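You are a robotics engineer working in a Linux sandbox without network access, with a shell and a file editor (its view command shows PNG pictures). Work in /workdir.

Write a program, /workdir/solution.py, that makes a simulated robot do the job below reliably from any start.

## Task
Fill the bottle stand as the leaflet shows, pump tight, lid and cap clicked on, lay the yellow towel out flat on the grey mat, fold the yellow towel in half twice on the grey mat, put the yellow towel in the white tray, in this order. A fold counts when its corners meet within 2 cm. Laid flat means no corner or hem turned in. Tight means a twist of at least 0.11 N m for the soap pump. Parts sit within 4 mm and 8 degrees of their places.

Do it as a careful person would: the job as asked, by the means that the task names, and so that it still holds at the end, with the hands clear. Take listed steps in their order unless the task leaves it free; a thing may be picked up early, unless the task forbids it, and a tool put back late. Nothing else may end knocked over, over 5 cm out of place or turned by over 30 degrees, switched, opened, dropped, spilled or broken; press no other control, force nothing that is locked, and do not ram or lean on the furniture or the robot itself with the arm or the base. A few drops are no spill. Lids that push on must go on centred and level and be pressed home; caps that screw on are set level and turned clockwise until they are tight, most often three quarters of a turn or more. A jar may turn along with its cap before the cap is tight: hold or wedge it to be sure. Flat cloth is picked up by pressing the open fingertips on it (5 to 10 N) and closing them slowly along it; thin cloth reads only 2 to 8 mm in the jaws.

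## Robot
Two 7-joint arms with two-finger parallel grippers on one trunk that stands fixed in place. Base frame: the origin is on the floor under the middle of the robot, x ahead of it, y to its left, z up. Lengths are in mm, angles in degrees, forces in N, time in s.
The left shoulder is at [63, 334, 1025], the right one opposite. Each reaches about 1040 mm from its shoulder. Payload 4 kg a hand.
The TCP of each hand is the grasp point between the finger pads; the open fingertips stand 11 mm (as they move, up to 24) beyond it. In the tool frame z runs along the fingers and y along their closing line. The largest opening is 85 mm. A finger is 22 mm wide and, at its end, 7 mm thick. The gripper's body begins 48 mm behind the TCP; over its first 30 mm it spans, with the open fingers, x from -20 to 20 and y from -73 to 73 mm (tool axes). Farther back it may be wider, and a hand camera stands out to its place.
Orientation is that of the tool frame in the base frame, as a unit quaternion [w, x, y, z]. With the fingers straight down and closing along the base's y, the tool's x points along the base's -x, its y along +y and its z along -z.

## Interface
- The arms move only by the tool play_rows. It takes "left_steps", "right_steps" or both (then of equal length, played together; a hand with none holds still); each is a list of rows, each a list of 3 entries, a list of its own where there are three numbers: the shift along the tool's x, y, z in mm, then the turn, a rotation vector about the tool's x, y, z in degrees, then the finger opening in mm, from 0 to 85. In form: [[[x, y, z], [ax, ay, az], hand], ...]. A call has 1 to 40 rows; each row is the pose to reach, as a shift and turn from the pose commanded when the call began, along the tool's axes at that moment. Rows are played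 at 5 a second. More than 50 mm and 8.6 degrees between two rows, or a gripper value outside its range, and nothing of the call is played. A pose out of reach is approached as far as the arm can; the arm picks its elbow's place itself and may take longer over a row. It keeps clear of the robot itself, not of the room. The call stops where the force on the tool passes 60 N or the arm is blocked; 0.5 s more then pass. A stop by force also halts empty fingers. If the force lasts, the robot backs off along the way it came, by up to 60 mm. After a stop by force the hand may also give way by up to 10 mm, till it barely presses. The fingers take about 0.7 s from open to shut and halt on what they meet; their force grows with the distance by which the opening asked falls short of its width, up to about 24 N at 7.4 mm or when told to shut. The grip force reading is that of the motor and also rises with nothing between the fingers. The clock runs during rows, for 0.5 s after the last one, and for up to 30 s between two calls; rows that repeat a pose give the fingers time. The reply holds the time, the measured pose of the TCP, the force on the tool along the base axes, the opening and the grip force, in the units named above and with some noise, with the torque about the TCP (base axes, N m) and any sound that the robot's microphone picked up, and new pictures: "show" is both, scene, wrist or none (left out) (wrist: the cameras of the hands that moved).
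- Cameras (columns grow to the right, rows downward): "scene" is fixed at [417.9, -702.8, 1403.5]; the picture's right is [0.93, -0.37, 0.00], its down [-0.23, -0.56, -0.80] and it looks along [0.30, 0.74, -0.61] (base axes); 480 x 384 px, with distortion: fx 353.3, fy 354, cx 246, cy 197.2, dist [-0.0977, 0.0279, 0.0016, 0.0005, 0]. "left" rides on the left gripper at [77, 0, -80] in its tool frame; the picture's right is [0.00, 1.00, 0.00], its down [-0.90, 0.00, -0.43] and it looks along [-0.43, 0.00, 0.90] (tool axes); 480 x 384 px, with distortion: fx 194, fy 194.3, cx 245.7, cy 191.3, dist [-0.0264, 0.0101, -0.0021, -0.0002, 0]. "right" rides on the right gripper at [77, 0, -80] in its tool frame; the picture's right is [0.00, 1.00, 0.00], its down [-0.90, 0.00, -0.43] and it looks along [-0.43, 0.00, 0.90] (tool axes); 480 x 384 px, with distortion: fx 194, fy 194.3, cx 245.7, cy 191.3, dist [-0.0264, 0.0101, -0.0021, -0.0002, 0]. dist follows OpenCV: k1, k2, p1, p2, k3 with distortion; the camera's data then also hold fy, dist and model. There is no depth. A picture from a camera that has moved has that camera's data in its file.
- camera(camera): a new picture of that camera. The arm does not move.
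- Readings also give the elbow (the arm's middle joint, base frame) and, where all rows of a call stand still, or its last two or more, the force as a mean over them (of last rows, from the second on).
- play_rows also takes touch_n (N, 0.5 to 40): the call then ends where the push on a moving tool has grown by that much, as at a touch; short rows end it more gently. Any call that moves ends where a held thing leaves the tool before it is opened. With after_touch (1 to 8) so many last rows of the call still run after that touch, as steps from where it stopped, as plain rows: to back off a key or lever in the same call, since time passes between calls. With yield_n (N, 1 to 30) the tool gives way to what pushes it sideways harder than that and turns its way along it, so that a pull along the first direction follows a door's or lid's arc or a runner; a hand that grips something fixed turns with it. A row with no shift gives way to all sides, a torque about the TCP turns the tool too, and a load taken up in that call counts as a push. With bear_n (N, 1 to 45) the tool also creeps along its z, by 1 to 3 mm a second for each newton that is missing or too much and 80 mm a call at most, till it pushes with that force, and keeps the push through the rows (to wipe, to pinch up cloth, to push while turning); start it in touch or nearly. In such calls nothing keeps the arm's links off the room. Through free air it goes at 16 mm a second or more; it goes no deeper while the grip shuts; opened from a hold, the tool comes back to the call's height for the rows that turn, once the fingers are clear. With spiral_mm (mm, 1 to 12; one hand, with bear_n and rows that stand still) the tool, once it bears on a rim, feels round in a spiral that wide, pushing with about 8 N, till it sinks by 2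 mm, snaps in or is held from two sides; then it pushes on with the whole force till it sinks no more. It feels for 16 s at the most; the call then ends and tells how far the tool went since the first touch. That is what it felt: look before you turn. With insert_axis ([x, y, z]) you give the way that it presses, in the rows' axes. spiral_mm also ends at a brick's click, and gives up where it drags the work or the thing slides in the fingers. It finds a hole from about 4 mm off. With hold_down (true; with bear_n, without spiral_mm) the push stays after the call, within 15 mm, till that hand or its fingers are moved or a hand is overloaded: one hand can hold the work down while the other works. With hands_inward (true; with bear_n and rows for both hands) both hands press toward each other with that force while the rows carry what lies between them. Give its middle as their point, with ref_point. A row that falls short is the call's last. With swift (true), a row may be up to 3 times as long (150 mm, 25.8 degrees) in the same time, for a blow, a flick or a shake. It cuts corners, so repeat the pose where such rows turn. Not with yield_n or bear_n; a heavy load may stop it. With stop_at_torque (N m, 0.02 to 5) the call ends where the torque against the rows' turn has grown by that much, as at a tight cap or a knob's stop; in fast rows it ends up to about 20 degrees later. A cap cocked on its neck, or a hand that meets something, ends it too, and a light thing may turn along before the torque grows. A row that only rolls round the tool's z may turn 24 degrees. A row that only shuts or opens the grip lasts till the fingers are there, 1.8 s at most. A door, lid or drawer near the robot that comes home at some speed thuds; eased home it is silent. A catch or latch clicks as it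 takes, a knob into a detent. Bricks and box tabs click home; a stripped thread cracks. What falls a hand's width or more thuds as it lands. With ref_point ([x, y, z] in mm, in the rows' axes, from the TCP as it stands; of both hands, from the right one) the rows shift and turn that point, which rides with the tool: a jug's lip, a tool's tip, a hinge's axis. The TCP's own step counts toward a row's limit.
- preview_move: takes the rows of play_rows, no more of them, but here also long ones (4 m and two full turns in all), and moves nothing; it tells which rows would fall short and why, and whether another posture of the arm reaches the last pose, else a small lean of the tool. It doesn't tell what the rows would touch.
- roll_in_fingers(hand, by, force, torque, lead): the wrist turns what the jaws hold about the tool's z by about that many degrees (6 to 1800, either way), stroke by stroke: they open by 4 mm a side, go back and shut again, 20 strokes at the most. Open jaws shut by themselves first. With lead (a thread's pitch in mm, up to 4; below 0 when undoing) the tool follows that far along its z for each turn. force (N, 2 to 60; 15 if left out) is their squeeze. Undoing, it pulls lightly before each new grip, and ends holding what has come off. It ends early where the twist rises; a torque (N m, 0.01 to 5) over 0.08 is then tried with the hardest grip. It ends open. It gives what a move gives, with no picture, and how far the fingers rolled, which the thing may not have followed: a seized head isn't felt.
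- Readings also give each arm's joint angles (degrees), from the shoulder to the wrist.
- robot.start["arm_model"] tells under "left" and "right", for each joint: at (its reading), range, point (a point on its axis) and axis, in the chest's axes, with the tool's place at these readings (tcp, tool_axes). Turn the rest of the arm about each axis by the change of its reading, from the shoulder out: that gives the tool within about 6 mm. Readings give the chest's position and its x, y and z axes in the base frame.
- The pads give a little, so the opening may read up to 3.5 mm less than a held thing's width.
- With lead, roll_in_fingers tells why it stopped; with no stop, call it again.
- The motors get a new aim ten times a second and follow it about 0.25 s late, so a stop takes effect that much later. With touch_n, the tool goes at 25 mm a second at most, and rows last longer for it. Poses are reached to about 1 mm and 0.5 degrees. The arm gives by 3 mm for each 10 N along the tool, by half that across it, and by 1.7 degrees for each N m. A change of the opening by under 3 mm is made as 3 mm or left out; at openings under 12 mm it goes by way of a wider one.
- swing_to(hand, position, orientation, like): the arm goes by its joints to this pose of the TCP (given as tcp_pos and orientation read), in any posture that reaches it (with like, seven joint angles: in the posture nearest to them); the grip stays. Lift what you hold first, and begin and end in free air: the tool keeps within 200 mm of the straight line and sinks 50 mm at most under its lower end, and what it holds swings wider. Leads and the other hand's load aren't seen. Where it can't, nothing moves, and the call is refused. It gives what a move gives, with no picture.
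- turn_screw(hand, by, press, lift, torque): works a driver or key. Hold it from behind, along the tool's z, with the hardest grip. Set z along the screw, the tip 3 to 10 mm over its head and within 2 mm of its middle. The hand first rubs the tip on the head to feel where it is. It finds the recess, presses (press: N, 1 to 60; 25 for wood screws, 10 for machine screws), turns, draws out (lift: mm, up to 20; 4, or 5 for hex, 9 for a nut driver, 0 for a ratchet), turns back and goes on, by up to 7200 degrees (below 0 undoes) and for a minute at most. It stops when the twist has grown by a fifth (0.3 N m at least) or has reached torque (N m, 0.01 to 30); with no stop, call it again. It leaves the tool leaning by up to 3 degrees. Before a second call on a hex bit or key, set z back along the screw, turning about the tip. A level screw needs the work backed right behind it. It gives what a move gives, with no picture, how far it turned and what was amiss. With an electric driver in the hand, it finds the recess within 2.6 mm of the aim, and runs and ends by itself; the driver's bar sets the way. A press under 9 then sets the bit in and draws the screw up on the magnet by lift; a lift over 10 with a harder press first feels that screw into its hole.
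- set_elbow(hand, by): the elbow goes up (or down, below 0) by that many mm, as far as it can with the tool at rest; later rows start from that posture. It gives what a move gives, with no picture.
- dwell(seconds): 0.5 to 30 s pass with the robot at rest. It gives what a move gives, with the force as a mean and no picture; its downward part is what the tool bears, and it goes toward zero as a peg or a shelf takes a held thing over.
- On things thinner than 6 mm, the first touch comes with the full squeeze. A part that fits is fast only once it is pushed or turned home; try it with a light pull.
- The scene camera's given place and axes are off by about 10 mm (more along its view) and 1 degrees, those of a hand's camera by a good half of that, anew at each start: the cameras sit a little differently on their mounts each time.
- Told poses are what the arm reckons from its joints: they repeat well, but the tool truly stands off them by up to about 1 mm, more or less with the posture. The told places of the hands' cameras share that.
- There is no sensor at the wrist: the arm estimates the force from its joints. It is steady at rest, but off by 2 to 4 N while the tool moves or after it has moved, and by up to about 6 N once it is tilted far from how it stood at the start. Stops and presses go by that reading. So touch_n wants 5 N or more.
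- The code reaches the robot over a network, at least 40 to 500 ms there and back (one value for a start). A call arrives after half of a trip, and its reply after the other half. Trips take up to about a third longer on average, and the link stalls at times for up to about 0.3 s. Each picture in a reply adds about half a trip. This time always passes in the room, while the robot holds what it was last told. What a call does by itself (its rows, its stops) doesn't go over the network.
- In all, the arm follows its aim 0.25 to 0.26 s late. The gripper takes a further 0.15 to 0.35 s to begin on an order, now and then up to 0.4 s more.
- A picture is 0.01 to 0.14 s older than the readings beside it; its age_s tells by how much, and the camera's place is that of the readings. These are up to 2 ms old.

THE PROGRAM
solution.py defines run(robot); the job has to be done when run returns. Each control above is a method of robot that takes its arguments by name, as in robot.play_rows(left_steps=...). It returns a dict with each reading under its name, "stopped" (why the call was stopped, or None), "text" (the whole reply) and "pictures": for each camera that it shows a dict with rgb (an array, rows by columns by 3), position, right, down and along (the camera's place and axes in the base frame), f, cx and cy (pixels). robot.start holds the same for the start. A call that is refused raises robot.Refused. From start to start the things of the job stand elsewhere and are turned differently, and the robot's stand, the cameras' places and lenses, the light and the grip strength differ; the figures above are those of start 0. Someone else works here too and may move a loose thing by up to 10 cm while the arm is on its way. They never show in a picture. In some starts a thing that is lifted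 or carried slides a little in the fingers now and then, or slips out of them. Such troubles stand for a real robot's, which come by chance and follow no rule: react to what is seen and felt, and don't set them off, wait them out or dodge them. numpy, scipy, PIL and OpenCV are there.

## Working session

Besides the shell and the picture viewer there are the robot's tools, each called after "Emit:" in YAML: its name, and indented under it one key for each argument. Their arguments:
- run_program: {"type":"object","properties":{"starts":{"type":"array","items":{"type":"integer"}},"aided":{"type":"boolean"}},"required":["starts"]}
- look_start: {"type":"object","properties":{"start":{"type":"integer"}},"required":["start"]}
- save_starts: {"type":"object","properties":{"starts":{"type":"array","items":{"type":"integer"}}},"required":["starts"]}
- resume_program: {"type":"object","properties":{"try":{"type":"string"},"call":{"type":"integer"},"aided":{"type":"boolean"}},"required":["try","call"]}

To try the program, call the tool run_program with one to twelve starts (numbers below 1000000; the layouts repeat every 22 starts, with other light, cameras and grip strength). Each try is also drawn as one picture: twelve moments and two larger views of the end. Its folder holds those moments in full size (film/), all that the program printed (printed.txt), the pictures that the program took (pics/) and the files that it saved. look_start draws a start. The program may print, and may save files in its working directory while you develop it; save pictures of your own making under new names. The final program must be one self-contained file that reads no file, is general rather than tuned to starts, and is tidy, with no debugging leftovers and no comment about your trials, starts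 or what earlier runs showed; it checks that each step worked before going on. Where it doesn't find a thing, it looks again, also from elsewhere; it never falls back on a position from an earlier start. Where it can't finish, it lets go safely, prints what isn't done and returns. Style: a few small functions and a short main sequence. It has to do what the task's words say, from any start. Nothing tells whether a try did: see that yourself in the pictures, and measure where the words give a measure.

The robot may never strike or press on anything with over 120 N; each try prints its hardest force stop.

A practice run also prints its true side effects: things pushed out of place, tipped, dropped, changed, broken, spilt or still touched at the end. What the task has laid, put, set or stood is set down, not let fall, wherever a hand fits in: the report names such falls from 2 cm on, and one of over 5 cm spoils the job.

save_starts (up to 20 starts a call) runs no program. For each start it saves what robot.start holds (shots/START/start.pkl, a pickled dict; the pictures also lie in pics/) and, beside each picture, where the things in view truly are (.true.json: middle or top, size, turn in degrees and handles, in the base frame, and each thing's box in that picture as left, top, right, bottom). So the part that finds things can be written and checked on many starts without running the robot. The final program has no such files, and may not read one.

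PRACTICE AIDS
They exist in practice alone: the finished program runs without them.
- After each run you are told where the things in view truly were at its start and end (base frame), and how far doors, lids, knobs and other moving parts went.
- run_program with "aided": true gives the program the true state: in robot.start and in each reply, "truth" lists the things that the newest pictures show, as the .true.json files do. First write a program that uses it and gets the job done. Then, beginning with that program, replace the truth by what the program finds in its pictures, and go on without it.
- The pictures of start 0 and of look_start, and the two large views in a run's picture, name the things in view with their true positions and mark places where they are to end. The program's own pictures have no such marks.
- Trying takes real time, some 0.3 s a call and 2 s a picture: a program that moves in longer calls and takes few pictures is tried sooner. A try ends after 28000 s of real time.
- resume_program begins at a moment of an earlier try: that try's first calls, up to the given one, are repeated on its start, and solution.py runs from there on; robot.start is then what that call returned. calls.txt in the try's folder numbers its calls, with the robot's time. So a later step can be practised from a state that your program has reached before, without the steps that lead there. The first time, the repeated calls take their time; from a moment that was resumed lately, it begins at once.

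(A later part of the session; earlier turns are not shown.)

```bash
cd /workdir; cat dev/m_stand.py
```

```text
# ---------------------------------------------------------------- the bottle stand

STANDING = [3, 3, 0.01, 0.01, 0.01, 5]
LOOSE = [3, 3, 3, 4, 4, 4]
SPARE, RUN_IN = 16.0, 36.0
STROKE, SLIP, NOZZLE_PLAY, THREAD, PITCH = 70, 30, 42, 720, 3.0
HOPS = [0 * UP] + [radius * toward(a + 15 * radius) for radius in (2, 4) for a in range(0, 360, 60)]
Seat = namedtuple("Seat", "base offset entry slack turns")


def make_things():
    """The stand, its parts and the pump's holder. Labels, slots and nozzle point along -x."""
    nozzle = np.concatenate([block([-x], (-4.3, 4.3), (38.5 - 0.19 * x, 43.5 - 0.19 * x)) for x in np.linspace(5, 33.7, 6)])
    return (Thing("bottle stand", [(block((-35.8, 35.8), (-101, 101), (0, 26)), WOOD)], sides=2),
            Thing("soap bottle", [(block((-25.8, 25.8), (-25.8, 25.8), (0, 88.5)), PINK), (drum((11.8, 88.5), (11.8, 103)), PINK)],
                  [(68, 14, 52)], label=(76, 44, 68), sides=4),
            Thing("freshener jar", [(drum((26.7, 0), (26.7, 45.5)), GREEN), (drum((21.2, 45.5), (21.2, 54.3)), GREEN)],
                  [(36, 9, 53)], label=(86, 24, 40)),
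            Thing("gargle bottle", [(drum((20.6, 0), (20.6, 59.5), (11, 68.5)), DARK), (drum((13.7, 76), (13.7, 87.3)), WHITE)],
                  [(50, 12, 41)], label=(120, 29, 51)),
            Thing("dosing cap", [(drum((16.6, 0), (16.5, 24)), BLUE)], [(14, 8, 34)]),
            Thing("vented lid", [(drum((26.2, 0), (26.6, 18)), WHITE)], [(11, 7, 53)]),
            Thing("soap pump", [(drum((15.5, 0), (15.5, 18)), WHITE), (drum((11, 34), (11, 44)), WHITE), (nozzle, WHITE),
                                (drum((4.5, 18), (4.5, 34), step=45), WHITE),
                                (drum(*((2.5, z) for z in np.linspace(-77, 0, 8)), step=45), WHITE)],
                  [(12, 6, 31), (-22, 6, 5), (-42, 6, 5)], sides=1),
            Thing("pump holder", [(drum((29, 0), (29, 8)), STEEL), (drum((11, 8), (11, 102)), STEEL)]))


def turn_to_label(bottle, views, others):
    """Turns a bottle's model about its axis till its label lies where the views show it."""
    span, low, high = bottle.label
    side, azimuths = bottle.solids[0], np.arange(0, 360, 2)
    outward = np.array([toward(a) for a in azimuths])
    reach = outward @ side.normals.T / np.where(abs(side.normals[:, 2]) < 0.1, -side.offsets, np.inf)
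    normals = side.normals[reach.argmax(1)] @ bottle.R.T
    points = bottle.place(outward / reach.max(1)[:, None] + np.linspace(low, high, 7)[:, None, None] * UP)
    votes = weights = 0.0
    for view in views:
        weight = (np.clip((unit(view.position - points) * normals).sum(-1) - 0.12, 0, 1) ** 2 * view.shows(points, others)).mean(0)
        seen = view.colours(points)
        paper = (PAPER(seen) & ~side.colour(seen)).mean(0) > 0.4
        votes, weights = votes + weight * np.where(paper, 1, -1), weights + weight
    turns = np.arange(0, 360, 90 if bottle.sides else 2) + 0.0
    covered = abs(wrap(azimuths - 180 - turns[:, None])) < span / 2
    bottle.R = bottle.R @ turn(turns[(covered @ (votes / (weights + 0.01))).argmax()] * UP)


def turn_to_slots(lid, views):
    """Turns the lid's model till its slots lie on the dark stripes."""
    along, across = np.meshgrid(np.linspace(-12, 12, 9), np.arange(-10.5, 11, 3.5))
    stripes = np.stack([along, across, np.full_like(along, 18)], -1)
    turns = [lid.R @ turn(azimuth * UP) for azimuth in range(0, 180, 2)]
    lid.R = max(turns, key=lambda R: sum(view.colours(lid.p + stripes @ R.T).mean((1, 2)) @ [3, -4, 3, -4, 3, -4, 3] for view in views))


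def turn_to_nozzle(pump, views):
    """Turns the upright pump's model till its nozzle lies where the views show it."""
    out, aside = np.meshgrid(np.linspace(18, 31, 6), (-9, 0, 9))
    lines = np.stack([-out, aside, 41.5 - 0.19 * out], -1)
    turns = [pump.R @ turn(azimuth * UP) for azimuth in range(0, 360, 3)]
    pump.R = max(turns, key=lambda R: sum(WHITE(view.colours(pump.p + lines @ R.T)).mean(1) @ [-1, 3, -1] for view in views))


def grasps(part):
    """Ways to hold a part as it rests: place and axes of the tool in the part's axes, width, and which grip it is."""
    if part.upright():
        ways = [aim(azimuth, tilt) for azimuth in range(0, 360, 90 if part.sides == 4 else 15) for tilt in (0, 10, 20, 32, -10, -20, -32)]
    else:
        azimuth = wrap(heading(part.R[2]))
        azimuth -= wrap(azimuth, 90) if part.sides == 4 else 0
        ways = [aim(azimuth + 90 + 90 * side, side * tilt) for side in (1, -1) for tilt in (0, 15, 30, 45, 52, 60, 68, 80, 90, 100, 115, 130)]
    own = part.moved(np.zeros(3), np.eye(3)).points()
    for (number, (height, depth, width)), R in product(enumerate(part.grips[:1] if part.upright() else part.grips), ways):
        p = height * UP - (tip_length(width) - depth) * R[:, 2]
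        if Body(finger_solids(width + 6), p, R).gap(own) > 1:
            yield p, R, width, number


def leaflet(foot, R):
    """The room that the leaflet takes as it leans back from its foot."""
    return Body([Solid(np.r_[block((0, 310), (-230, 230), [-5]), block((142, 310), (-230, 230), [260])])], foot, R)


def gap_between(first, second):
    return min(first.gap(second.points()), second.gap(first.points()))


def find_stand(stand, hand, mat, views, others=()):
    """Finds the stand in the views, or else in new ones from round the mat."""
    table, views = mat.p[2] - MAT_THICKNESS, list(views)
    for side in (90, 60, -90, 0, None):
        if find(stand, views, frame(mat.p, 0).grid(640, 5.0), stand.rests(table), others, STANDING) > 0.25:
            return face_away(stand, 180)
        if side is not None:
            target = mat.place(320 * toward(side))
            views += [look(hand, target, hand.bearing(target) + azimuth, 140, 340, table + HEADROOM + 10) for azimuth in (-30, 30)]
    raise Trouble("the bottle stand is not to be seen")


class Bench:
    """The bottle stand, the things about it and the hand that works there."""

    def __init__(self, rig, mat, views):
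        self.rig, self.mat, self.hold, self.done = rig, mat, None, set()
        self.things = self.stand, self.soap, self.jar, self.gargle, self.cap, self.lid, self.pump, self.holder = make_things()
        find_stand(self.stand, rig.nearest(mat.p), mat, views)
        self.hand = rig.nearest(self.stand.p)
        self.table = mat.p[2] - MAT_THICKNESS
        self.seats = {self.jar: Seat(self.stand, (0, -2.5, 6), 20, 8, [0]),
                      self.gargle: Seat(self.stand, (0, -69, 6), 20, 8, [0]),
                      self.soap: Seat(self.stand, (0, 65, 6), 20, 8, [0]),
                      self.pump: Seat(self.soap, (0, 0, 94.5), 86, 14, range(0, 360, 15)),
                      self.lid: Seat(self.jar, (0, 0, 47), 8, 2.5, [0, 180]),
                      self.cap: Seat(self.gargle, (0, 0, 68), 20, 4, range(0, 360, 15))}

    def seat_of(self, part):
        seat = self.seats[part]
        return seat.base.place(np.array(seat.offset, float))

    def others(self, *left_out):
        return [thing for thing in self.things if thing.p is not None and thing not in left_out]

    def obstacles(self, *left_out):
        """The other things, and the leaflet that leans back behind the stand."""
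        return self.others(*left_out) + [leaflet(self.stand.at(88, 0), self.stand.R)]

    def look(self, target, azimuth, aside, above):
        return look(self.hand, target, self.hand.bearing(target) + azimuth, aside, above, self.table + HEADROOM + 10)

    # Seeing

    def confirm(self, thing, views):
        """Fits a thing near where it was; tells whether it is there."""
        p, R = thing.p, thing.R
        seen = fit(thing, views, STANDING if thing.R[2, 2] > 0.9999 and thing is not self.pump else LOOSE, self.others(thing))[0]
        log('CONFIRM', thing.name, f'{seen:.2f}', thing.p - p, turn_of(thing.R @ R.T))
        if seen < 0.3 or norm(thing.p - p) > 12:
            thing.p, thing.R = p, R
            return False
        return True

    def check_unmoved(self, thing, view):
        """Makes sure that a view does not gainsay where a thing is thought to be; tells where it shows it."""
        twin, others = thing.moved(thing.p, thing.R), self.others(thing)
        if sum(len(outline(twin, solid, view, others)[0]) for solid in twin.solids) < 30:
            return thing
        seen = fit(twin, [view], STANDING, others)[0]
        log('UNMOVED', thing.name, f'{seen:.2f}', twin.p - thing.p)
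        if seen < 0.25 or norm(twin.p - thing.p) > 4.5:
            raise Trouble(f"the {thing.name} has moved")
        return twin if seen > 0.6 else thing

    def search(self, thing, views):
        """Finds a thing anew: standing or lying on the table or, after a fall, on the stand."""
        grid = frame(self.stand.at(-110, 0), 0).grid(400, 4.0)
        choices = [(self.table, 0, STANDING)]
        if thing in self.seats:
            seat, top = self.seat_of(thing)[2] if self.seats[thing].base.p is not None else self.table, self.table + 26
            choices += [(self.table + 5, 90, LOOSE), (seat, 0, LOOSE), (top, 0, LOOSE), (seat, 22, LOOSE), (top, 90, LOOSE)]
        if thing is self.pump:
            choices[:2] = choices[1], (self.table + 10, 0, [3, 3, 3, 1, 1, 8])
        best = 0.25, None, thing.R
        for floor, tilt, spread in choices:
            seen = find(thing, views, grid, thing.rests(floor, tilt), self.obstacles(thing, self.holder), spread)
            best = max(best, (seen, thing.p, thing.R), key=lambda found: found[0])
            if seen > 0.45:
                break
        seen, thing.p, thing.R = best
        if thing.p is not None and thing.p[2] < self.table + 1 and abs(self.mat.local(thing.p)[:2]).max() < MAT_SIZE / 2:
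            thing.p = at_height(thing.p, self.mat.p[2])
        log('SEARCH', thing.name, f'{seen:.2f}', thing.p, thing.R[:, 0] * 100, thing.R[:, 2] * 100)

    def survey(self):
        """Finds all things, looking from more places while one is missing."""
        views, middle = [], self.stand.at(-110, 40)
        for places in ([(0, 0, 0, 70, 370), (0, 0, 60, 180, 290), (0, 0, -60, 180, 290)],
                       [(0, 160, 0, 40, 300), (0, -160, 0, 40, 300), (80, 0, 0, 20, 300)]):
            views += [self.look(middle + self.stand.R @ (ahead, left, 0), *way) for ahead, left, *way in places]
            before = self.stand.moved(self.stand.p, self.stand.R)
            if not self.confirm(self.stand, views):
                find_stand(self.stand, self.hand, self.mat, views, self.others(self.stand))
            for thing in self.things[1:]:
                if thing in self.done:
                    thing.p, thing.R = self.stand.place(before.local(thing.p)), self.stand.R @ before.R.T @ thing.R
                elif thing is self.holder and self.pump.p is not None and self.pump.upright() and self.pump.p[2] < self.table + 95:
                    thing.p = at_height(self.pump.p, self.table)
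                elif thing.p is None or not self.confirm(thing, views):
                    self.search(thing, views)
            if len(self.others()) == len(self.things):
                return

    def inspect(self, thing):
        """Takes a close look at a thing from three sides and finds its front; near its seat, sees to its base too."""
        for _ in range(3):
            if thing.p is not None:
                views = [self.look(thing.points().mean(0), side, 150, 200) for side in (-100, 0, 100)]
                near = thing in self.seats and norm(thing.p - self.seat_of(thing)) < 15
                if self.confirm(thing, views):
                    if near:
                        self.confirm(self.seats[thing].base, views)
                    if thing.label:
                        turn_to_label(thing, views, self.others(thing))
                    elif thing is self.lid:
                        turn_to_slots(thing, views)
                    elif thing is self.pump and thing.upright():
                        turn_to_nozzle(thing, views)
                    report(self.rig.robot, self, 'inspect', [thing])
                    return
            self.survey()
        raise Trouble(f"the {thing.name} is not to be seen")

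    def sits(self, part):
        """Whether a part is on its seat, level and the right way round."""
        facing = heading(part.R[:, 0]) - heading(self.stand.R[:, 0])
        return (norm(part.p - self.seat_of(part)) < 7 and angle_between(part.R[:, 2], UP) < 8
                and (part in (self.pump, self.cap) or min(abs(wrap(facing - a)) for a in self.seats[part].turns) < 4.5))

    # Planning

    def rate(self, p, R, opening, rise, obstacles):
        """How well the hand gets to a pose from above: 1 is with ease, under 0 not at all."""
        ease = -1 if abs(R[2, 1]) > 0.15 else min(self.hand.ease(q, R, 25) for q in (p, p + rise * UP))
        if ease <= 0:
            return -1.0
        points = hand_points(p, R, opening)
        column = np.concatenate([points - back * R[:, 2] + up * UP for back, up in ((0, 0), (18, 0), (RUN_IN, 0), (RUN_IN, 25), (RUN_IN, 55))])
        column = column[column[:, 2] < max(points[:, 2].min() + 1, self.table + HEADROOM)]
        gap = min(body.gap(column) for body in obstacles)
        return min(0.8, 2 * ease, (gap - 1) / 7, (points[:, 2].min() - self.table - 1) / 1.5) - 0.002 * angle_between(R[:, 2], -UP)

    def rates(self, part, holds, p, R, rise):
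        obstacles = [body for body in self.obstacles(part) if body.gap(p) < 200] + [part.moved(p, R)]
        return np.array([self.rate(p + R @ place, R @ axes, width + SPARE, rise, obstacles) for place, axes, width, _ in holds])

    def stopovers(self, part, R):
        """Poses on the mat, clear of other things and at a handy distance, for a part that has these axes."""
        places = self.mat.grid(88, 22).reshape(-1, 3)
        near = [min(other.gap(place + 20 * UP) for other in self.others(part)) for place in places]
        place = places[np.argmin(abs(norm((places - self.hand.shoulder)[:, :2]) - 600) + 5 * np.maximum(0, 150 - np.array(near))
                                 + 0.3 * norm(places - self.stand.p))]
        for azimuth in range(0, 360, 30):
            axes = turn(azimuth * UP) @ (R if part is self.pump else np.eye(3))
            shape = part.moved(np.zeros(3), axes).points()
            yield place - at_height(shape.mean(0), shape[:, 2].min()), axes

    def plan(self, part):
        """A grasp that takes a part to its seat, or else to a handier pose on the mat: grasp, place, axes, and which."""
        holds, p, entry = list(grasps(part)), self.seat_of(part), self.seats[part].entry
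        turns = [self.stand.R @ turn(a * UP) for a in self.seats[part].turns]
        now = self.rates(part, holds, part.p, part.R, 30)
        usable = np.array([number == 0 and (part is not self.pump or not part.moved(np.zeros(3), np.eye(3)).hides(
            place + axes @ self.hand.camera, np.array([-83 * UP]), 0.0)[0]) for place, axes, _, number in holds])
        seated = np.array([np.where(usable, self.rates(part, holds, p + 5 * UP, R, entry + 5), -1) for R in turns])
        direct = np.minimum(now, seated)
        which, hold = np.unravel_index(direct.argmax(), direct.shape)
        best = direct.max(), holds[hold], p, turns[which], True
        if best[0] < 0.35:
            for place, R in self.stopovers(part, part.R):
                there = self.rates(part, holds, place, R, 30)
                onward = np.minimum(there, seated).max() if part.upright() or part is self.pump else 1.0
                score = min(np.minimum(now, there).max(), onward) - 0.2
                if score > best[0] and not (part is self.pump and part.upright()):
                    best = score, holds[np.minimum(now, there).argmax()], place, R, False
        log('PLAN', part.name, f'{best[0]:.2f} direct {direct.max():.2f} now {now.max():.2f} seat {seated.max():.2f}', best[4], best[1][3],
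            'pick', part.R @ best[1][1][:, 0] * 100, part.R @ best[1][1][:, 2] * 100, 'put', best[3] @ best[1][1][:, 0] * 100, best[3] @ best[1][1][:, 2] * 100)
        if best[0] < -0.15:
            raise Trouble(f"there is no way to take hold of the {part.name}")
        return best[1:]

    # Handling

    def follow_hand(self, part):
        part.p, part.R = self.hand.p + self.hand.R @ self.hold[0], self.hand.R @ self.hold[1]

    def tool_for(self, p, R):
        """The pose of the tool that has the held part at this one."""
        axes = R @ self.hold[1].T
        return p - axes @ self.hold[0], axes

    def pick(self, part, grasp):
        hand, rig, (place, axes, width, _) = self.hand, self.rig, grasp
        p, R = part.place(place), part.R @ axes
        start = p - RUN_IN * R[:, 2]
        over = start + max(0, part.points()[:, 2].max() + 12 - hand_points(start, R, width + SPARE)[:, 2].min()) * UP
        rig.fly(hand, over, hand.within_reach(over, R), 85, self.table + HEADROOM + 30)
        self.check_unmoved(part, photograph(hand))
        rig.follow({hand: [(q, hand.within_reach(q, R), width + SPARE) for q in (over, over, start, start)]}, step=15)
        rig.go(hand, start, R)
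        if rig.feel(hand, p, 8.0) > 3:
            raise Trouble(f"the fingers met something at the {part.name}")
        rig.go(hand, opening=0)
        log('GRIP', part.name, hand.read('width'), hand.read('grip_force'), hand.read('ft_force'), hand.pose()[0] - p)
        if abs(hand.read("width") - width + 0.5) > 3:
            raise Trouble(f"the fingers missed the {part.name}")
        p, R = hand.p, hand.R
        middle = (part.at(0, 0, place[2]) - p) @ R
        self.hold = (part.p - p) @ R - (0, middle[1], 0), R.T @ part.R

    def carry(self, part, p, R):
        """Takes the held part to a pose, nowhere higher than it must go to clear the table and the other things."""
        hand, obstacles, goal = self.hand, self.obstacles(part), self.tool_for(p, R)

        def clear(place, axes):
            axes = hand.within_reach(place, axes)
            load, points = part.moved(place + axes @ self.hold[0], axes @ self.hold[1]), hand_points(place, axes, hand.read("width"))
            return (min(load.points()[:, 2].min() - 10, points[:, 2].min()) > self.table + 6
                    and all(min(body.gap(points), gap_between(body, load)) > 9 for body in obstacles if body.gap(place) < 200))

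        at, turned = hand.line((hand.p, hand.R), goal)
        poses = [at(share) for share in np.linspace(0, 1, 2 + int(max(norm(goal[0] - hand.p) / 20, turned / 5)))]
        heights = [next((z for z in hand.p[2] + np.arange(6, 300, 8) if clear(at_height(q, z), axes)), hand.p[2] + 300) for q, axes in poses]
        way = [(at_height(q, z), axes) for (q, axes), z in zip(poses, ndimage.maximum_filter1d(heights, 3))]
        self.rig.follow({hand: [(q, hand.within_reach(q, axes), None) for q, axes in way] + [(*goal, None)] * 2}, step=25)
        self.follow_hand(part)

    def let_go(self):
        hand, self.hold = self.hand, None
        self.rig.go(hand, opening=min(85, hand.read("width") + SPARE))
        clear = hand.p - RUN_IN * hand.R[:, 2]
        way = chain([hand.p, clear, at_height(clear, max(clear[2] + 20, self.table + HEADROOM + 30))], 4)
        self.rig.follow({hand: [(p, hand.within_reach(p, hand.R), None) for p in way]})

    def set_down(self, part, p, R):
        """Puts the held part on a free place."""
        self.carry(part, p + 18 * UP, R)
        self.rig.feel(self.hand, self.hand.p - 24 * UP)
        part.p, part.R = p, R
        self.let_go()

    def sight_slide(self, part):
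        """Sees how far the part has slid in the fingers; gives the view."""
        self.follow_hand(part)
        view, twin = photograph(self.hand), part.moved(part.p, part.R)
        seen = fit(twin, [view], [0.01, 0.01, 6, 0.01, 0.01, 0.01], self.others(part), (14, 6, 3))[0]
        log('SLIDE', part.name, f'{seen:.2f}', twin.p - part.p); report(self.rig.robot, self, 'held', [part])
        if seen > 0.15:
            part.p, self.hold = twin.p, ((twin.p - self.hand.p) @ self.hand.R, self.hold[1])
        return view

    def insert(self, part, seat, R):
        """Lowers the held part into or onto its base, hopping about where it meets the rim."""
        hand, rig, base, offset = self.hand, self.rig, seat.base, np.array(seat.offset, float)
        self.carry(part, base.place(offset) + (seat.entry + 14) * UP, R)
        base.p = self.check_unmoved(base, self.sight_slide(part)).p
        p, height = base.place(offset), seat.entry + 9
        for hop in HOPS:
            rig.follow({hand: [(at_height(hand.p, hand.p[2] + 3 * bool(hop.any())), None, None),
                               (*self.tool_for(p + hop + height * UP, R), None)]}, step=10)
            rig.go(hand, *self.tool_for(p + hop + (height - 1) * UP, R))
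            rig.feel(hand, hand.p - (height + 8) * UP)
            self.follow_hand(part)
            log('INSERT', part.name, part.p - p, turn_of(part.R @ R.T), hand.read('ft_force'))
            if part.p[2] > p[2] + 2:
                rig.press(hand, 8)
                self.follow_hand(part)
                log('PRESS', part.name, part.p - p, hand.read('ft_force'))
            if part.p[2] > p[2] + seat.slack and not hop.any():
                self.sight_slide(part)
            if part.p[2] < p[2] + seat.slack:
                part.p, part.R = at_height(part.p, p[2]), R
                return self.let_go()
            height = part.p[2] - p[2] + 9
        rig.go(hand, *self.tool_for(at_height(part.p, p[2] + seat.entry + 14), R), step=10)
        raise Trouble(f"the {part.name} does not go home")

    def park(self, part, rested):
        """Frees the hand after a mishap; a part that it still holds is put down as it rested before."""
        if self.hold:
            self.rig.play({self.hand: [(self.hand.p, self.hand.R, 0)] * 5})
        if not self.hold or self.hand.read("width") < 2:
            self.let_go()
        elif part is self.pump and rested[2, 2] > 0.9:
            self.insert(part, Seat(self.holder, (0, 0, 88), 92, 14, []), rested)
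        else:
            hold = [(-self.hold[0] @ self.hold[1], self.hold[1].T, self.hand.read("width"), 0)]
            self.set_down(part, *max(self.stopovers(part, rested), key=lambda pose: self.rates(part, hold, *pose, 30)[0]))

    def bring(self, part):
        """Takes a part to its seat, by way of the mat if need be, till it is seen to sit there."""
        self.inspect(self.seats[part].base)
        for _ in range(9):
            self.inspect(part)
            if self.sits(part):
                return self.done.add(part)
            before = part.p, part.R
            grasp, p, R, direct = self.plan(part)
            try:
                self.pick(part, grasp)
                if direct:
                    self.insert(part, self.seats[part], R)
                else:
                    self.set_down(part, p, R)
            except Trouble as trouble:
                print(f"Trying again: {trouble}.")
                log('TROUBLE', trouble)
                part.p, part.R = before
                with suppress(Trouble):
                    self.park(part, before[1])
                self.survey()
        raise Trouble(f"the {part.name} does not get to its place")

    def click(self, part):
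        """Presses a lid or cap with the shut fingers till it is heard to snap on."""
        hand, rig = self.hand, self.rig
        top = part.at(0, 0, part.local(part.points())[:, 2].max())
        poses = [(top - tip_length(0) * R[:, 2], R) for R in (aim(azimuth, tilt) for azimuth in range(0, 360, 15) for tilt in (0, 5, 10, 20))]
        p, R = max(poses, key=lambda pose: self.rate(*pose, 0, 30, self.obstacles(part, self.seats[part].base)))
        rig.fly(hand, p + 20 * UP, hand.within_reach(p + 20 * UP, R), 0, self.table + HEADROOM + 30)
        rig.go(hand, p + 8 * UP, R)
        rig.feel(hand, p - 8 * UP)
        log('TOP', part.name, (hand.p + tip_length(0) * hand.R[:, 2])[2] - self.table - 6, hand.read('ft_force'), R[:, 2])
        for force in (16, 24, 32):
            heard = "snap" in rig.press(hand, force, 6)
            log('TOP', force, heard, (hand.p + tip_length(0) * hand.R[:, 2])[2] - self.table - 6, hand.read('ft_force'))
        rig.go(hand, hand.p + 45 * UP, step=10)
        self.let_go()

    def stroke(self, by):
        """Turns the pump's collar by up to that many degrees, the fingers clear of the nozzle even if they slip; tells how far."""
        hand, rig, pump = self.hand, self.rig, self.pump
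        bearing, (height, depth, width) = hand.bearing(pump.p), pump.grips[0]

        def pose(azimuth, tilt):
            R = aim(bearing + azimuth, tilt)
            return self.soap.at(0, 0, 92 + height) - (tip_length(width) - depth) * R[:, 2], R

        tilt = max(range(0, 36, 3), key=lambda t: min(0.15, *(hand.ease(*pose(a, t)) for a in (-STROKE, 0, STROKE))))
        nozzle = heading(pump.R[:, 0]) - bearing
        first = min((a for a in range(-STROKE, STROKE + 1) if all(abs(wrap(nozzle - a + slip, 180)) < NOZZLE_PLAY for slip in (0, SLIP))),
                    key=lambda a: abs(a + by / 2))
        last, (p, R) = np.clip(first + by, -STROKE, STROKE), pose(first, tilt)
        if norm(hand.p - p) > 45:
            rig.fly(hand, p + 50 * UP, hand.within_reach(p + 50 * UP, R), 85, self.table + HEADROOM + 30)
            rig.follow({hand: [(q, hand.within_reach(q, R), None) for q in np.linspace(p + 40 * UP, p, 4)]})
        else:
            back = (pose(a, tilt) for a in np.linspace(wrap(heading(hand.R[:, 0]) - bearing), first, 8))
            rig.follow({hand: [(q + 6 * UP, axes, 85) for q, axes in back]})
        rig.go(hand, p, R)
        rig.go(hand, opening=0)
        log('STROKE', by, tilt, first, 'nozzle', wrap(heading(pump.R[:, 0])), hand.read('width'), hand.read('ft_force'), hand.p - p)
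        if abs(hand.read("width") - width) > 3:
            raise Trouble("the fingers missed the pump's collar")
        start, azimuths = hand.R, np.r_[first, first, np.linspace(first, last, 2 + int(abs(last - first) / 4.5)), last]
        stop = rig.play({hand: [(*pose(a, tilt), 0) for a in azimuths]}, bear_n=8, insert_axis=(-UP @ hand.R).tolist(), stop_at_torque=0.6)
        turned = turn_of(hand.R @ start.T)[2]
        log('TURNED', turned, bool(stop), hand.read('ft_force'), hand.read('torque').tolist(), hand.p - p)
        pump.R = turn(turned * UP) @ pump.R
        pump.p = at_height(pump.p, min(self.seat_of(pump)[2], pump.p[2] + PITCH * turned / 360))
        rig.go(hand, opening=85)
        log('OPENED', hand.read('torque').tolist())
        return turned

    def tighten(self):
        """Turns the nozzle back to the front, where the thread will end too, and screws the pump down till its collar slips in the grip."""
        for by in ((heading(self.stand.R[:, 0]) - heading(self.pump.R[:, 0]) + 4) % 360 - 4, SLIP / 4 - THREAD):
            for _ in range(16):
                if abs(by) > 4:
                    by -= self.stroke(by)
        for _ in range(14):
            self.stroke(-SLIP)
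            self.let_go()
            reckoned = self.pump.R
            self.inspect(self.pump)
            log('LAG', turn_of(self.pump.R @ reckoned.T)[2])
            if turn_of(self.pump.R @ reckoned.T)[2] > 0.4 * SLIP:
                return
        raise Trouble("the pump does not get tight")
```

```bash
cd /workdir; for s in 13 18 4; do echo == $s; grep -E "^(SEEN|PLAN|PINCH|HELD|F1|F2|F3|TROUBLE|TRIAL|FLAT)" runs/019_start$s/log.txt | cut -c1-190 | head -34; done; cat dev/lib.py tools/vm.py
```

```text
== 13
TRIAL 1 76.2 {'twist': 0, 'd1': 30, 'slow': 0, 'retreat': 0, 'open1': 24, 'end1': 8, 'd2': 34, 'lean2': 14, 's3': 22, 'tray': 0}
SEEN 38 0.37 0.37 [[895, -190], [928, -275], [980, -52], [783, -84]] [(0.97, 0), (0.88, 1), (0.33, 45), (-0.67, 94), (-1.38, 53)]
PLAN lay 1.34 0.46 [('left', [783.0, -84.0]), ('right', [972.0, -288.0])] [[580.0, 207.0, 775.0], [581.0, -57.0, 775.0]]
PINCH {'left': 3.2, 'right': 5.7}
HELD {'left': 0.0, 'right': 5.9}
SEEN 54 0.49 0.49 [[812, 64], [574, -101], [775, 56], [590, 227]] [(0.86, 2), (0.3, 1), (-0.44, 34), (-0.77, 13)]
PLAN lay 1.09 0.5 [('left', [814.0, 65.0]), ('right', [573.0, -101.0])] [[837.0, 204.0, 776.0], [829.0, -40.0, 775.0]]
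PINCH {'left': 5.9, 'right': 7.6}
SEEN 69 0.53 0.53 [[815, 67], [614, -132], [777, 56], [602, 236]] [(0.67, 5), (0.54, 2), (-0.24, 51), (-0.95, 10)]
PLAN drag 0.11 0.56 [('left', [817.0, 72.0])] [[577.0, 205.0, 777.0]]
PINCH {'left': 6.8}
SEEN 79 0.52 0.52 [[822, 80], [637, -131], [787, 70], [605, 238]] [(0.57, 4), (0.02, 9), (-0.22, 43), (-1.09, 11)]
PLAN drag 0.04 0.04 [('left', [641.0, -130.0])] [[577.0, 205.0, 777.0]]
PINCH {'left': 6.5}
SEEN 89 0.54 0.55 [[826, 63], [644, -130], [787, 49], [605, 237]] [(0.7, 3), (0.03, 61), (-1.01, 12), (-3.13, 20)]
PLAN drag -0.43 0.54 [('left', [829.0, 64.0])] [[577.0, 205.0, 777.0]]
PINCH {'left': 5.9}
HELD {'left': 4.3}
SEEN 101 0.55 0.56 [[545, 220], [689, 38], [788, -132], [645, 101]] [(0.7, 1), (-0.05, 124), (-0.37, 65), (-0.38, 99), (-0.61, 14)]
PLAN drag 0.52 0.6 [('left', [544.0, 221.0])] [[577.0, 205.0, 777.0]]
PINCH {'left': 5.7}
HELD {'left': 5.1}
SEEN 113 0.51 0.51 [[554, 243], [704, 124], [805, -99], [722, 129]] [(0.77, 1), (-0.64, 19), (-0.76, 95)]
PLAN drag 0.6 0.6 [('left', [554.0, 244.0])] [[577.0, 205.0, 777.0]]
PINCH {'left': 5.7}
HELD {'left': 5.7}
SEEN 125 0.52 0.53 [[547, 231], [722, 132], [795, -86], [740, 117]] [(0.59, 2), (0.22, 81), (-0.13, 85), (-0.38, 13)]
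PLAN drag 0.44 0.6 [('left', [545.0, 233.0])] [[577.0, 205.0, 777.0]]
PINCH {'left': 8.9}
SEEN 135 0.53 0.54 [[548, 244], [722, 134], [789, -88], [740, 118]] [(0.23, 7), (0.22, 82), (-0.36, 13)]
PLAN drag -0.17 0.6 [('left', [754.0, 210.0])] [[577.0, 205.0, 777.0]]
PINCH {'left': 5.7}
HELD {'left': 4.9}
SEEN 147 0.53 0.55 [[605, 107], [579, 251], [789, 100], [746, -12]] [(0.8, 30), (0.61, 2), (0.26, 73), (0.14, 27)]
== 18
TRIAL 1 49.8 {'twist': 0, 'd1': 38, 'slow': 1, 'retreat': 1, 'open1': 24, 'end1': 16, 'd2': 34, 'lean2': 6, 's3': 38, 'tray': 0}
SEEN 24 0.41 0.43 [[424, -835], [402, -918], [593, -803], [414, -684]] [(0.92, 2), (0.64, 33), (-0.13, 53), (-0.55, 97)]
PLAN drag 0.74 0.6 [('right', [413.0, -687.0])] [[481.0, -333.0, 777.0]]
PINCH {'right': 3.6}
HELD {'right': 3.6}
SEEN 35 0.95 0.98 [[281, -506], [482, -717], [689, -481], [481, -282]] [(0.95, 2), (0.84, 3), (0.84, 2), (0.42, 4)]
FLAT [ 8.   0.4 -4.8 -1. ] -33.15 0.98
PLAN lay 1.84 0.42 [('left', [282.0, -508.0]), ('right', [482.0, -720.0])] [[297.0, -517.0, 776.0], [471.0, -695.0, 775.0]]
PINCH {'left': 3.1, 'right': 5.2}
HELD {'left': 3.1, 'right': 5.5}
SEEN 51 0.95 0.98 [[253, -520], [458, -730], [662, -498], [431, -312]] [(0.91, 6), (0.89, 0), (0.88, 2), (0.76, 3)]
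FLAT [-4.2  7.9 -5.8 37.6] 13.14 0.98
PLAN lay 1.76 0.41 [('left', [255.0, -523.0]), ('right', [465.0, -732.0])] [[297.0, -517.0, 776.0], [471.0, -695.0, 775.0]]
PINCH {'left': 3.1, 'right': 5.5}
HELD {'left': 3.1, 'right': 5.5}
SEEN 67 0.99 1.01 [[245, -525], [444, -731], [663, -519], [452, -308]] [(0.92, 2), (0.85, 2), (0.83, 8), (0.6, 2)]
FLAT [-1.6  5.9 -6.8 13.2] 9.54 1.01
PLAN lay 1.6 0.41 [('left', [247.0, -524.0]), ('right', [450.0, -737.0])] [[297.0, -517.0, 776.0], [471.0, -695.0, 775.0]]
PINCH {'left': 3.6, 'right': 5.5}
HELD {'left': 3.6, 'right': 5.5}
SEEN 83 0.95 0.99 [[248, -532], [459, -731], [662, -529], [454, -316]] [(0.95, 1), (0.91, 2), (0.79, 4), (0.58, 2)]
FLAT [16.7 -1.4 24.5 -6.6] -2.89 0.99
PLAN lay 1.57 0.41 [('left', [250.0, -531.0]), ('right', [462.0, -734.0])] [[297.0, -517.0, 776.0], [471.0, -695.0, 775.0]]
PINCH {'left': 3.6, 'right': 4.0}
HELD {'left': 3.6, 'right': 4.0}
SEEN 99 0.99 1.01 [[250, -526], [445, -739], [668, -540], [468, -319]] [(0.91, 3), (0.72, 2), (0.6, 1), (0.5, 2)]
FLAT [ 5.  10.6 -9.  11.7] 3.81 1.01
PLAN lay 1.49 0.42 [('left', [253.0, -526.0]), ('right', [444.0, -740.0])] [[297.0, -517.0, 776.0], [471.0, -695.0, 775.0]]
PINCH {'left': 4.0, 'right': 4.0}
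HELD {'left': 4.0, 'right': 4.0}
SEEN 115 0.99 1.00 [[236, -541], [442, -748], [650, -534], [445, -317]] [(0.96, 2), (0.87, 5), (0.84, 1), (0.63, 4)]
FLAT [ 8.5 -3.5 18.5 -8.8] -16.81 1.0
PLAN lay 1.63 0.38 [('left', [239.0, -538.0]), ('right', [448.0, -747.0])] [[297.0, -517.0, 776.0], [471.0, -695.0, 775.0]]
PINCH {'left': 5.5, 'right': 3.6}
== 4
TRIAL 1 94.7 {'twist': 0, 'd1': 30, 'slow': 1, 'retreat': 1, 'open1': 24, 'end1': 16, 'd2': 34, 'lean2': 6, 's3': 30, 'tray': 0}
SEEN 43 0.35 0.37 [[849, -217], [896, -289], [902, -82], [736, -127]] [(0.6, 28), (0.44, 60), (0.0, 104), (-0.12, 12), (-0.2, 57)]
PLAN drag 0.34 0.47 [('right', [928.0, -70.0])] [[581.0, 205.0, 777.0]]
PINCH {'right': 6.9}
SEEN 53 0.36 0.38 [[849, -217], [896, -289], [911, -75], [735, -127]] [(0.34, 69), (0.33, 32), (0.15, 57), (-0.06, 4), (-0.1, 100)]
PLAN drag 0.1 0.52 [('right', [841.0, -73.0])] [[581.0, 205.0, 777.0]]
PINCH {'right': 6.0}
HELD {'right': 6.0}
SEEN 65 0.66 0.68 [[686, -70], [822, 14], [680, 162], [588, 149]] [(0.82, 1), (0.6, 3), (0.4, 92), (0.17, 93), (-0.15, 83)]
PLAN drag 0.3 0.58 [('right', [686.0, -71.0])] [[576.0, 208.0, 777.0]]
PINCH {'right': 6.0}
HELD {'right': 4.8}
SEEN 79 0.4 0.40 [[579, 229], [672, 90], [787, -29], [737, 205]] [(0.82, 2), (0.5, 72), (0.4, 2), (0.2, 81), (-0.1, 28)]
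PLAN drag 0.39 0.6 [('left', [739.0, 205.0])] [[576.0, 203.0, 777.0]]
PINCH {'left': 6.9}
SEEN 89 0.41 0.41 [[577, 231], [670, 96], [782, -27], [736, 220]] [(0.62, 4), (0.44, 72), (0.42, 1), (0.19, 79), (-0.11, 29)]
PLAN drag -0.12 0.53 [('left', [838.0, 20.0])] [[576.0, 203.0, 777.0]]
PINCH {'left': 8.1}
HELD {'left': 7.1}
SEEN 101 0.36 0.36 [[745, -75], [700, 129], [583, 191], [709, 46]] [(0.77, 41), (0.48, 8), (0.45, 38), (0.18, 56), (-1.14, 57)]
PLAN drag 0.61 0.6 [('left', [552.0, 218.0])] [[576.0, 203.0, 777.0]]
PINCH {'left': 9.2}
SEEN 111 0.37 0.38 [[730, -88], [702, 132], [587, 210], [704, 49]] [(0.47, 45), (0.31, 60), (0.0, 10), (-0.45, 23)]
PLAN drag -0.2 0.56 [('left', [757.0, 79.0])] [[576.0, 203.0, 777.0]]
PINCH {'left': 6.0}
HELD {'left': 5.5}
SEEN 123 0.28 0.29 [[597, 163], [600, 171], [659, 17], [730, 100]] [(0.78, 3), (0.5, 69), (0.37, 78), (-0.13, 92), (-0.25, 25)]
PLAN lay 1.46 0.51 [('left', [565.0, 242.0]), ('right', [590.0, 14.0])] [[569.0, 195.0, 775.0], [568.0, -49.0, 775.0]]
PINCH {'left': 4.4, 'right': 8.5}
SEEN 138 0.31 0.31 [[603, 170], [606, 183], [641, 9], [738, 104]] [(0.75, 71), (0.69, 5), (0.35, 53), (0.21, 97), (-0.35, 66)]
FLAT [ 67.1 118.2 185.7 149.8] -12.28 0.31
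PLAN drag 0.57 0.6 [('left', [566.0, 242.0])] [[576.0, 203.0, 777.0]]
PINCH {'left': 7.1}
SEEN 148 0.34 0.35 [[619, 188], [622, 203], [641, 9], [740, 115]] [(0.86, 4), (0.81, 79), (0.27, 92), (0.06, 63), (-0.01, 85)]
import glob, json, pickle, sys, os, types
import numpy as np
from scipy.spatial.transform import Rotation
def load(*mods):
    ns = {}
    exec(compile(''.join(open(f'/workdir/dev/m_{m}.py').read() for m in mods), 'sol', 'exec'), ns)
    np.set_printoptions(precision=1, suppress=True, linewidth=200)
    return ns
def shot(n):
    s = pickle.load(open(f'/workdir/shots/{n}/start.pkl', 'rb'))
    T = {}
    for cam in ('scene', 'left', 'right'):
        for t in json.load(open(f'/workdir/shots/{n}/pics/000_{cam}.true.json'))['things']:
            T.setdefault(t['name'], {}).update(t)
    return s, T
def pics(run):
    out = {}
    for l in open(f'/workdir/runs/{run}/log.txt'):
        if l.startswith('PIC'):
            _, n, cam, tag = l.rstrip().split(' ', 3)
            out[cam, tag] = f'/workdir/runs/{run}/v/{int(n):03d}_{cam}.pkl'
    return out
def pk(f): return pickle.load(open(f, 'rb'))
class FakeHand:
    def __init__(s, name, state, mount=np.zeros(6), gain=np.ones(3)): s.name, s.state, s.mount, s.gain = name, state, mount, gain
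    def read(s, w): return np.array(s.state[f'{s.name}_{w}'], float)
    def pose(s): return s.read('tcp_pos'), Rotation.from_quat(np.roll(s.read('orientation'), -1)).as_matrix()
def view_of(ns, f, mount=np.zeros(6), gain=np.ones(3)):
    d = pk(f); v = ns['View'](d['pic'], None if d['cam'] == 'scene' else FakeHand(d['cam'], d['state'], mount, gain)); v.truth = d['truth']; v.file = f
    return v
import sys,cv2,numpy as np,pickle,glob
# usage: vm.py out cols scale files(.pkl)...
out,cols,sc=sys.argv[1],int(sys.argv[2]),float(sys.argv[3]); ims=[]
for f in sys.argv[4:]:
    if f.endswith('.pkl'): im=np.ascontiguousarray(pickle.load(open(f,'rb'))['pic']['rgb'][...,::-1])
    else: im=cv2.imread(f)
    im=cv2.resize(im,None,fx=sc,fy=sc,interpolation=cv2.INTER_CUBIC if sc>1 else cv2.INTER_AREA)
    p=f.split('/'); cv2.putText(im,(p[1].split('start')[-1]+':' if p[0]=='runs' else '')+p[-1][:-4],(3,12),0,0.45,(0,255,255),1)
    ims.append(im)
H=max(i.shape[0] for i in ims); W=max(i.shape[1] for i in ims)
ims=[cv2.copyMakeBorder(i,0,H-i.shape[0],0,W-i.shape[1],0) for i in ims]
while len(ims)%cols: ims.append(np.zeros_like(ims[0]))
cv2.imwrite(out,np.vstack([np.hstack(ims[r:r+cols]) for r in range(0,len(ims),cols)]))
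```

```bash
cd /workdir; ls runs/019_start13/v | tr '\n' ' ' | cut -c1-600; echo; python3 tools/vm.py /tmp/a.png 4 1 runs/019_start13/v/038_*.pkl runs/019_start4/v/043_*.pkl runs/019_start18/v/024_*.pkl runs/019_start18/v/035_*.pkl runs/019_start18/v/051_*.pkl runs/019_start18/v/083_*.pkl runs/019_start13/v/054_*.pkl runs/019_start13/v/113_*.pkl
```

```text
004_right.pkl 006_right.pkl 008_right.pkl 010_right.pkl 012_right.pkl 018_left.pkl 020_left.pkl 022_left.pkl 024_left.pkl 026_left.pkl 032_right.pkl 034_right.pkl 036_right.pkl 038_right.pkl 052_left.pkl 054_left.pkl 067_left.pkl 069_left.pkl 077_left.pkl 079_left.pkl 087_left.pkl 089_left.pkl 099_left.pkl 101_left.pkl 111_left.pkl 113_left.pkl 123_left.pkl 125_left.pkl 133_left.pkl 135_left.pkl 145_left.pkl 147_left.pkl 155_left.pkl 157_left.pkl 165_left.pkl 167_left.pkl 181_left.pkl 183_left.pkl 197_left.pkl 199_left.pkl 213_left.pkl 215_left.pkl 228_left.pkl 230_left.pkl 246_left.pkl 248_le
```

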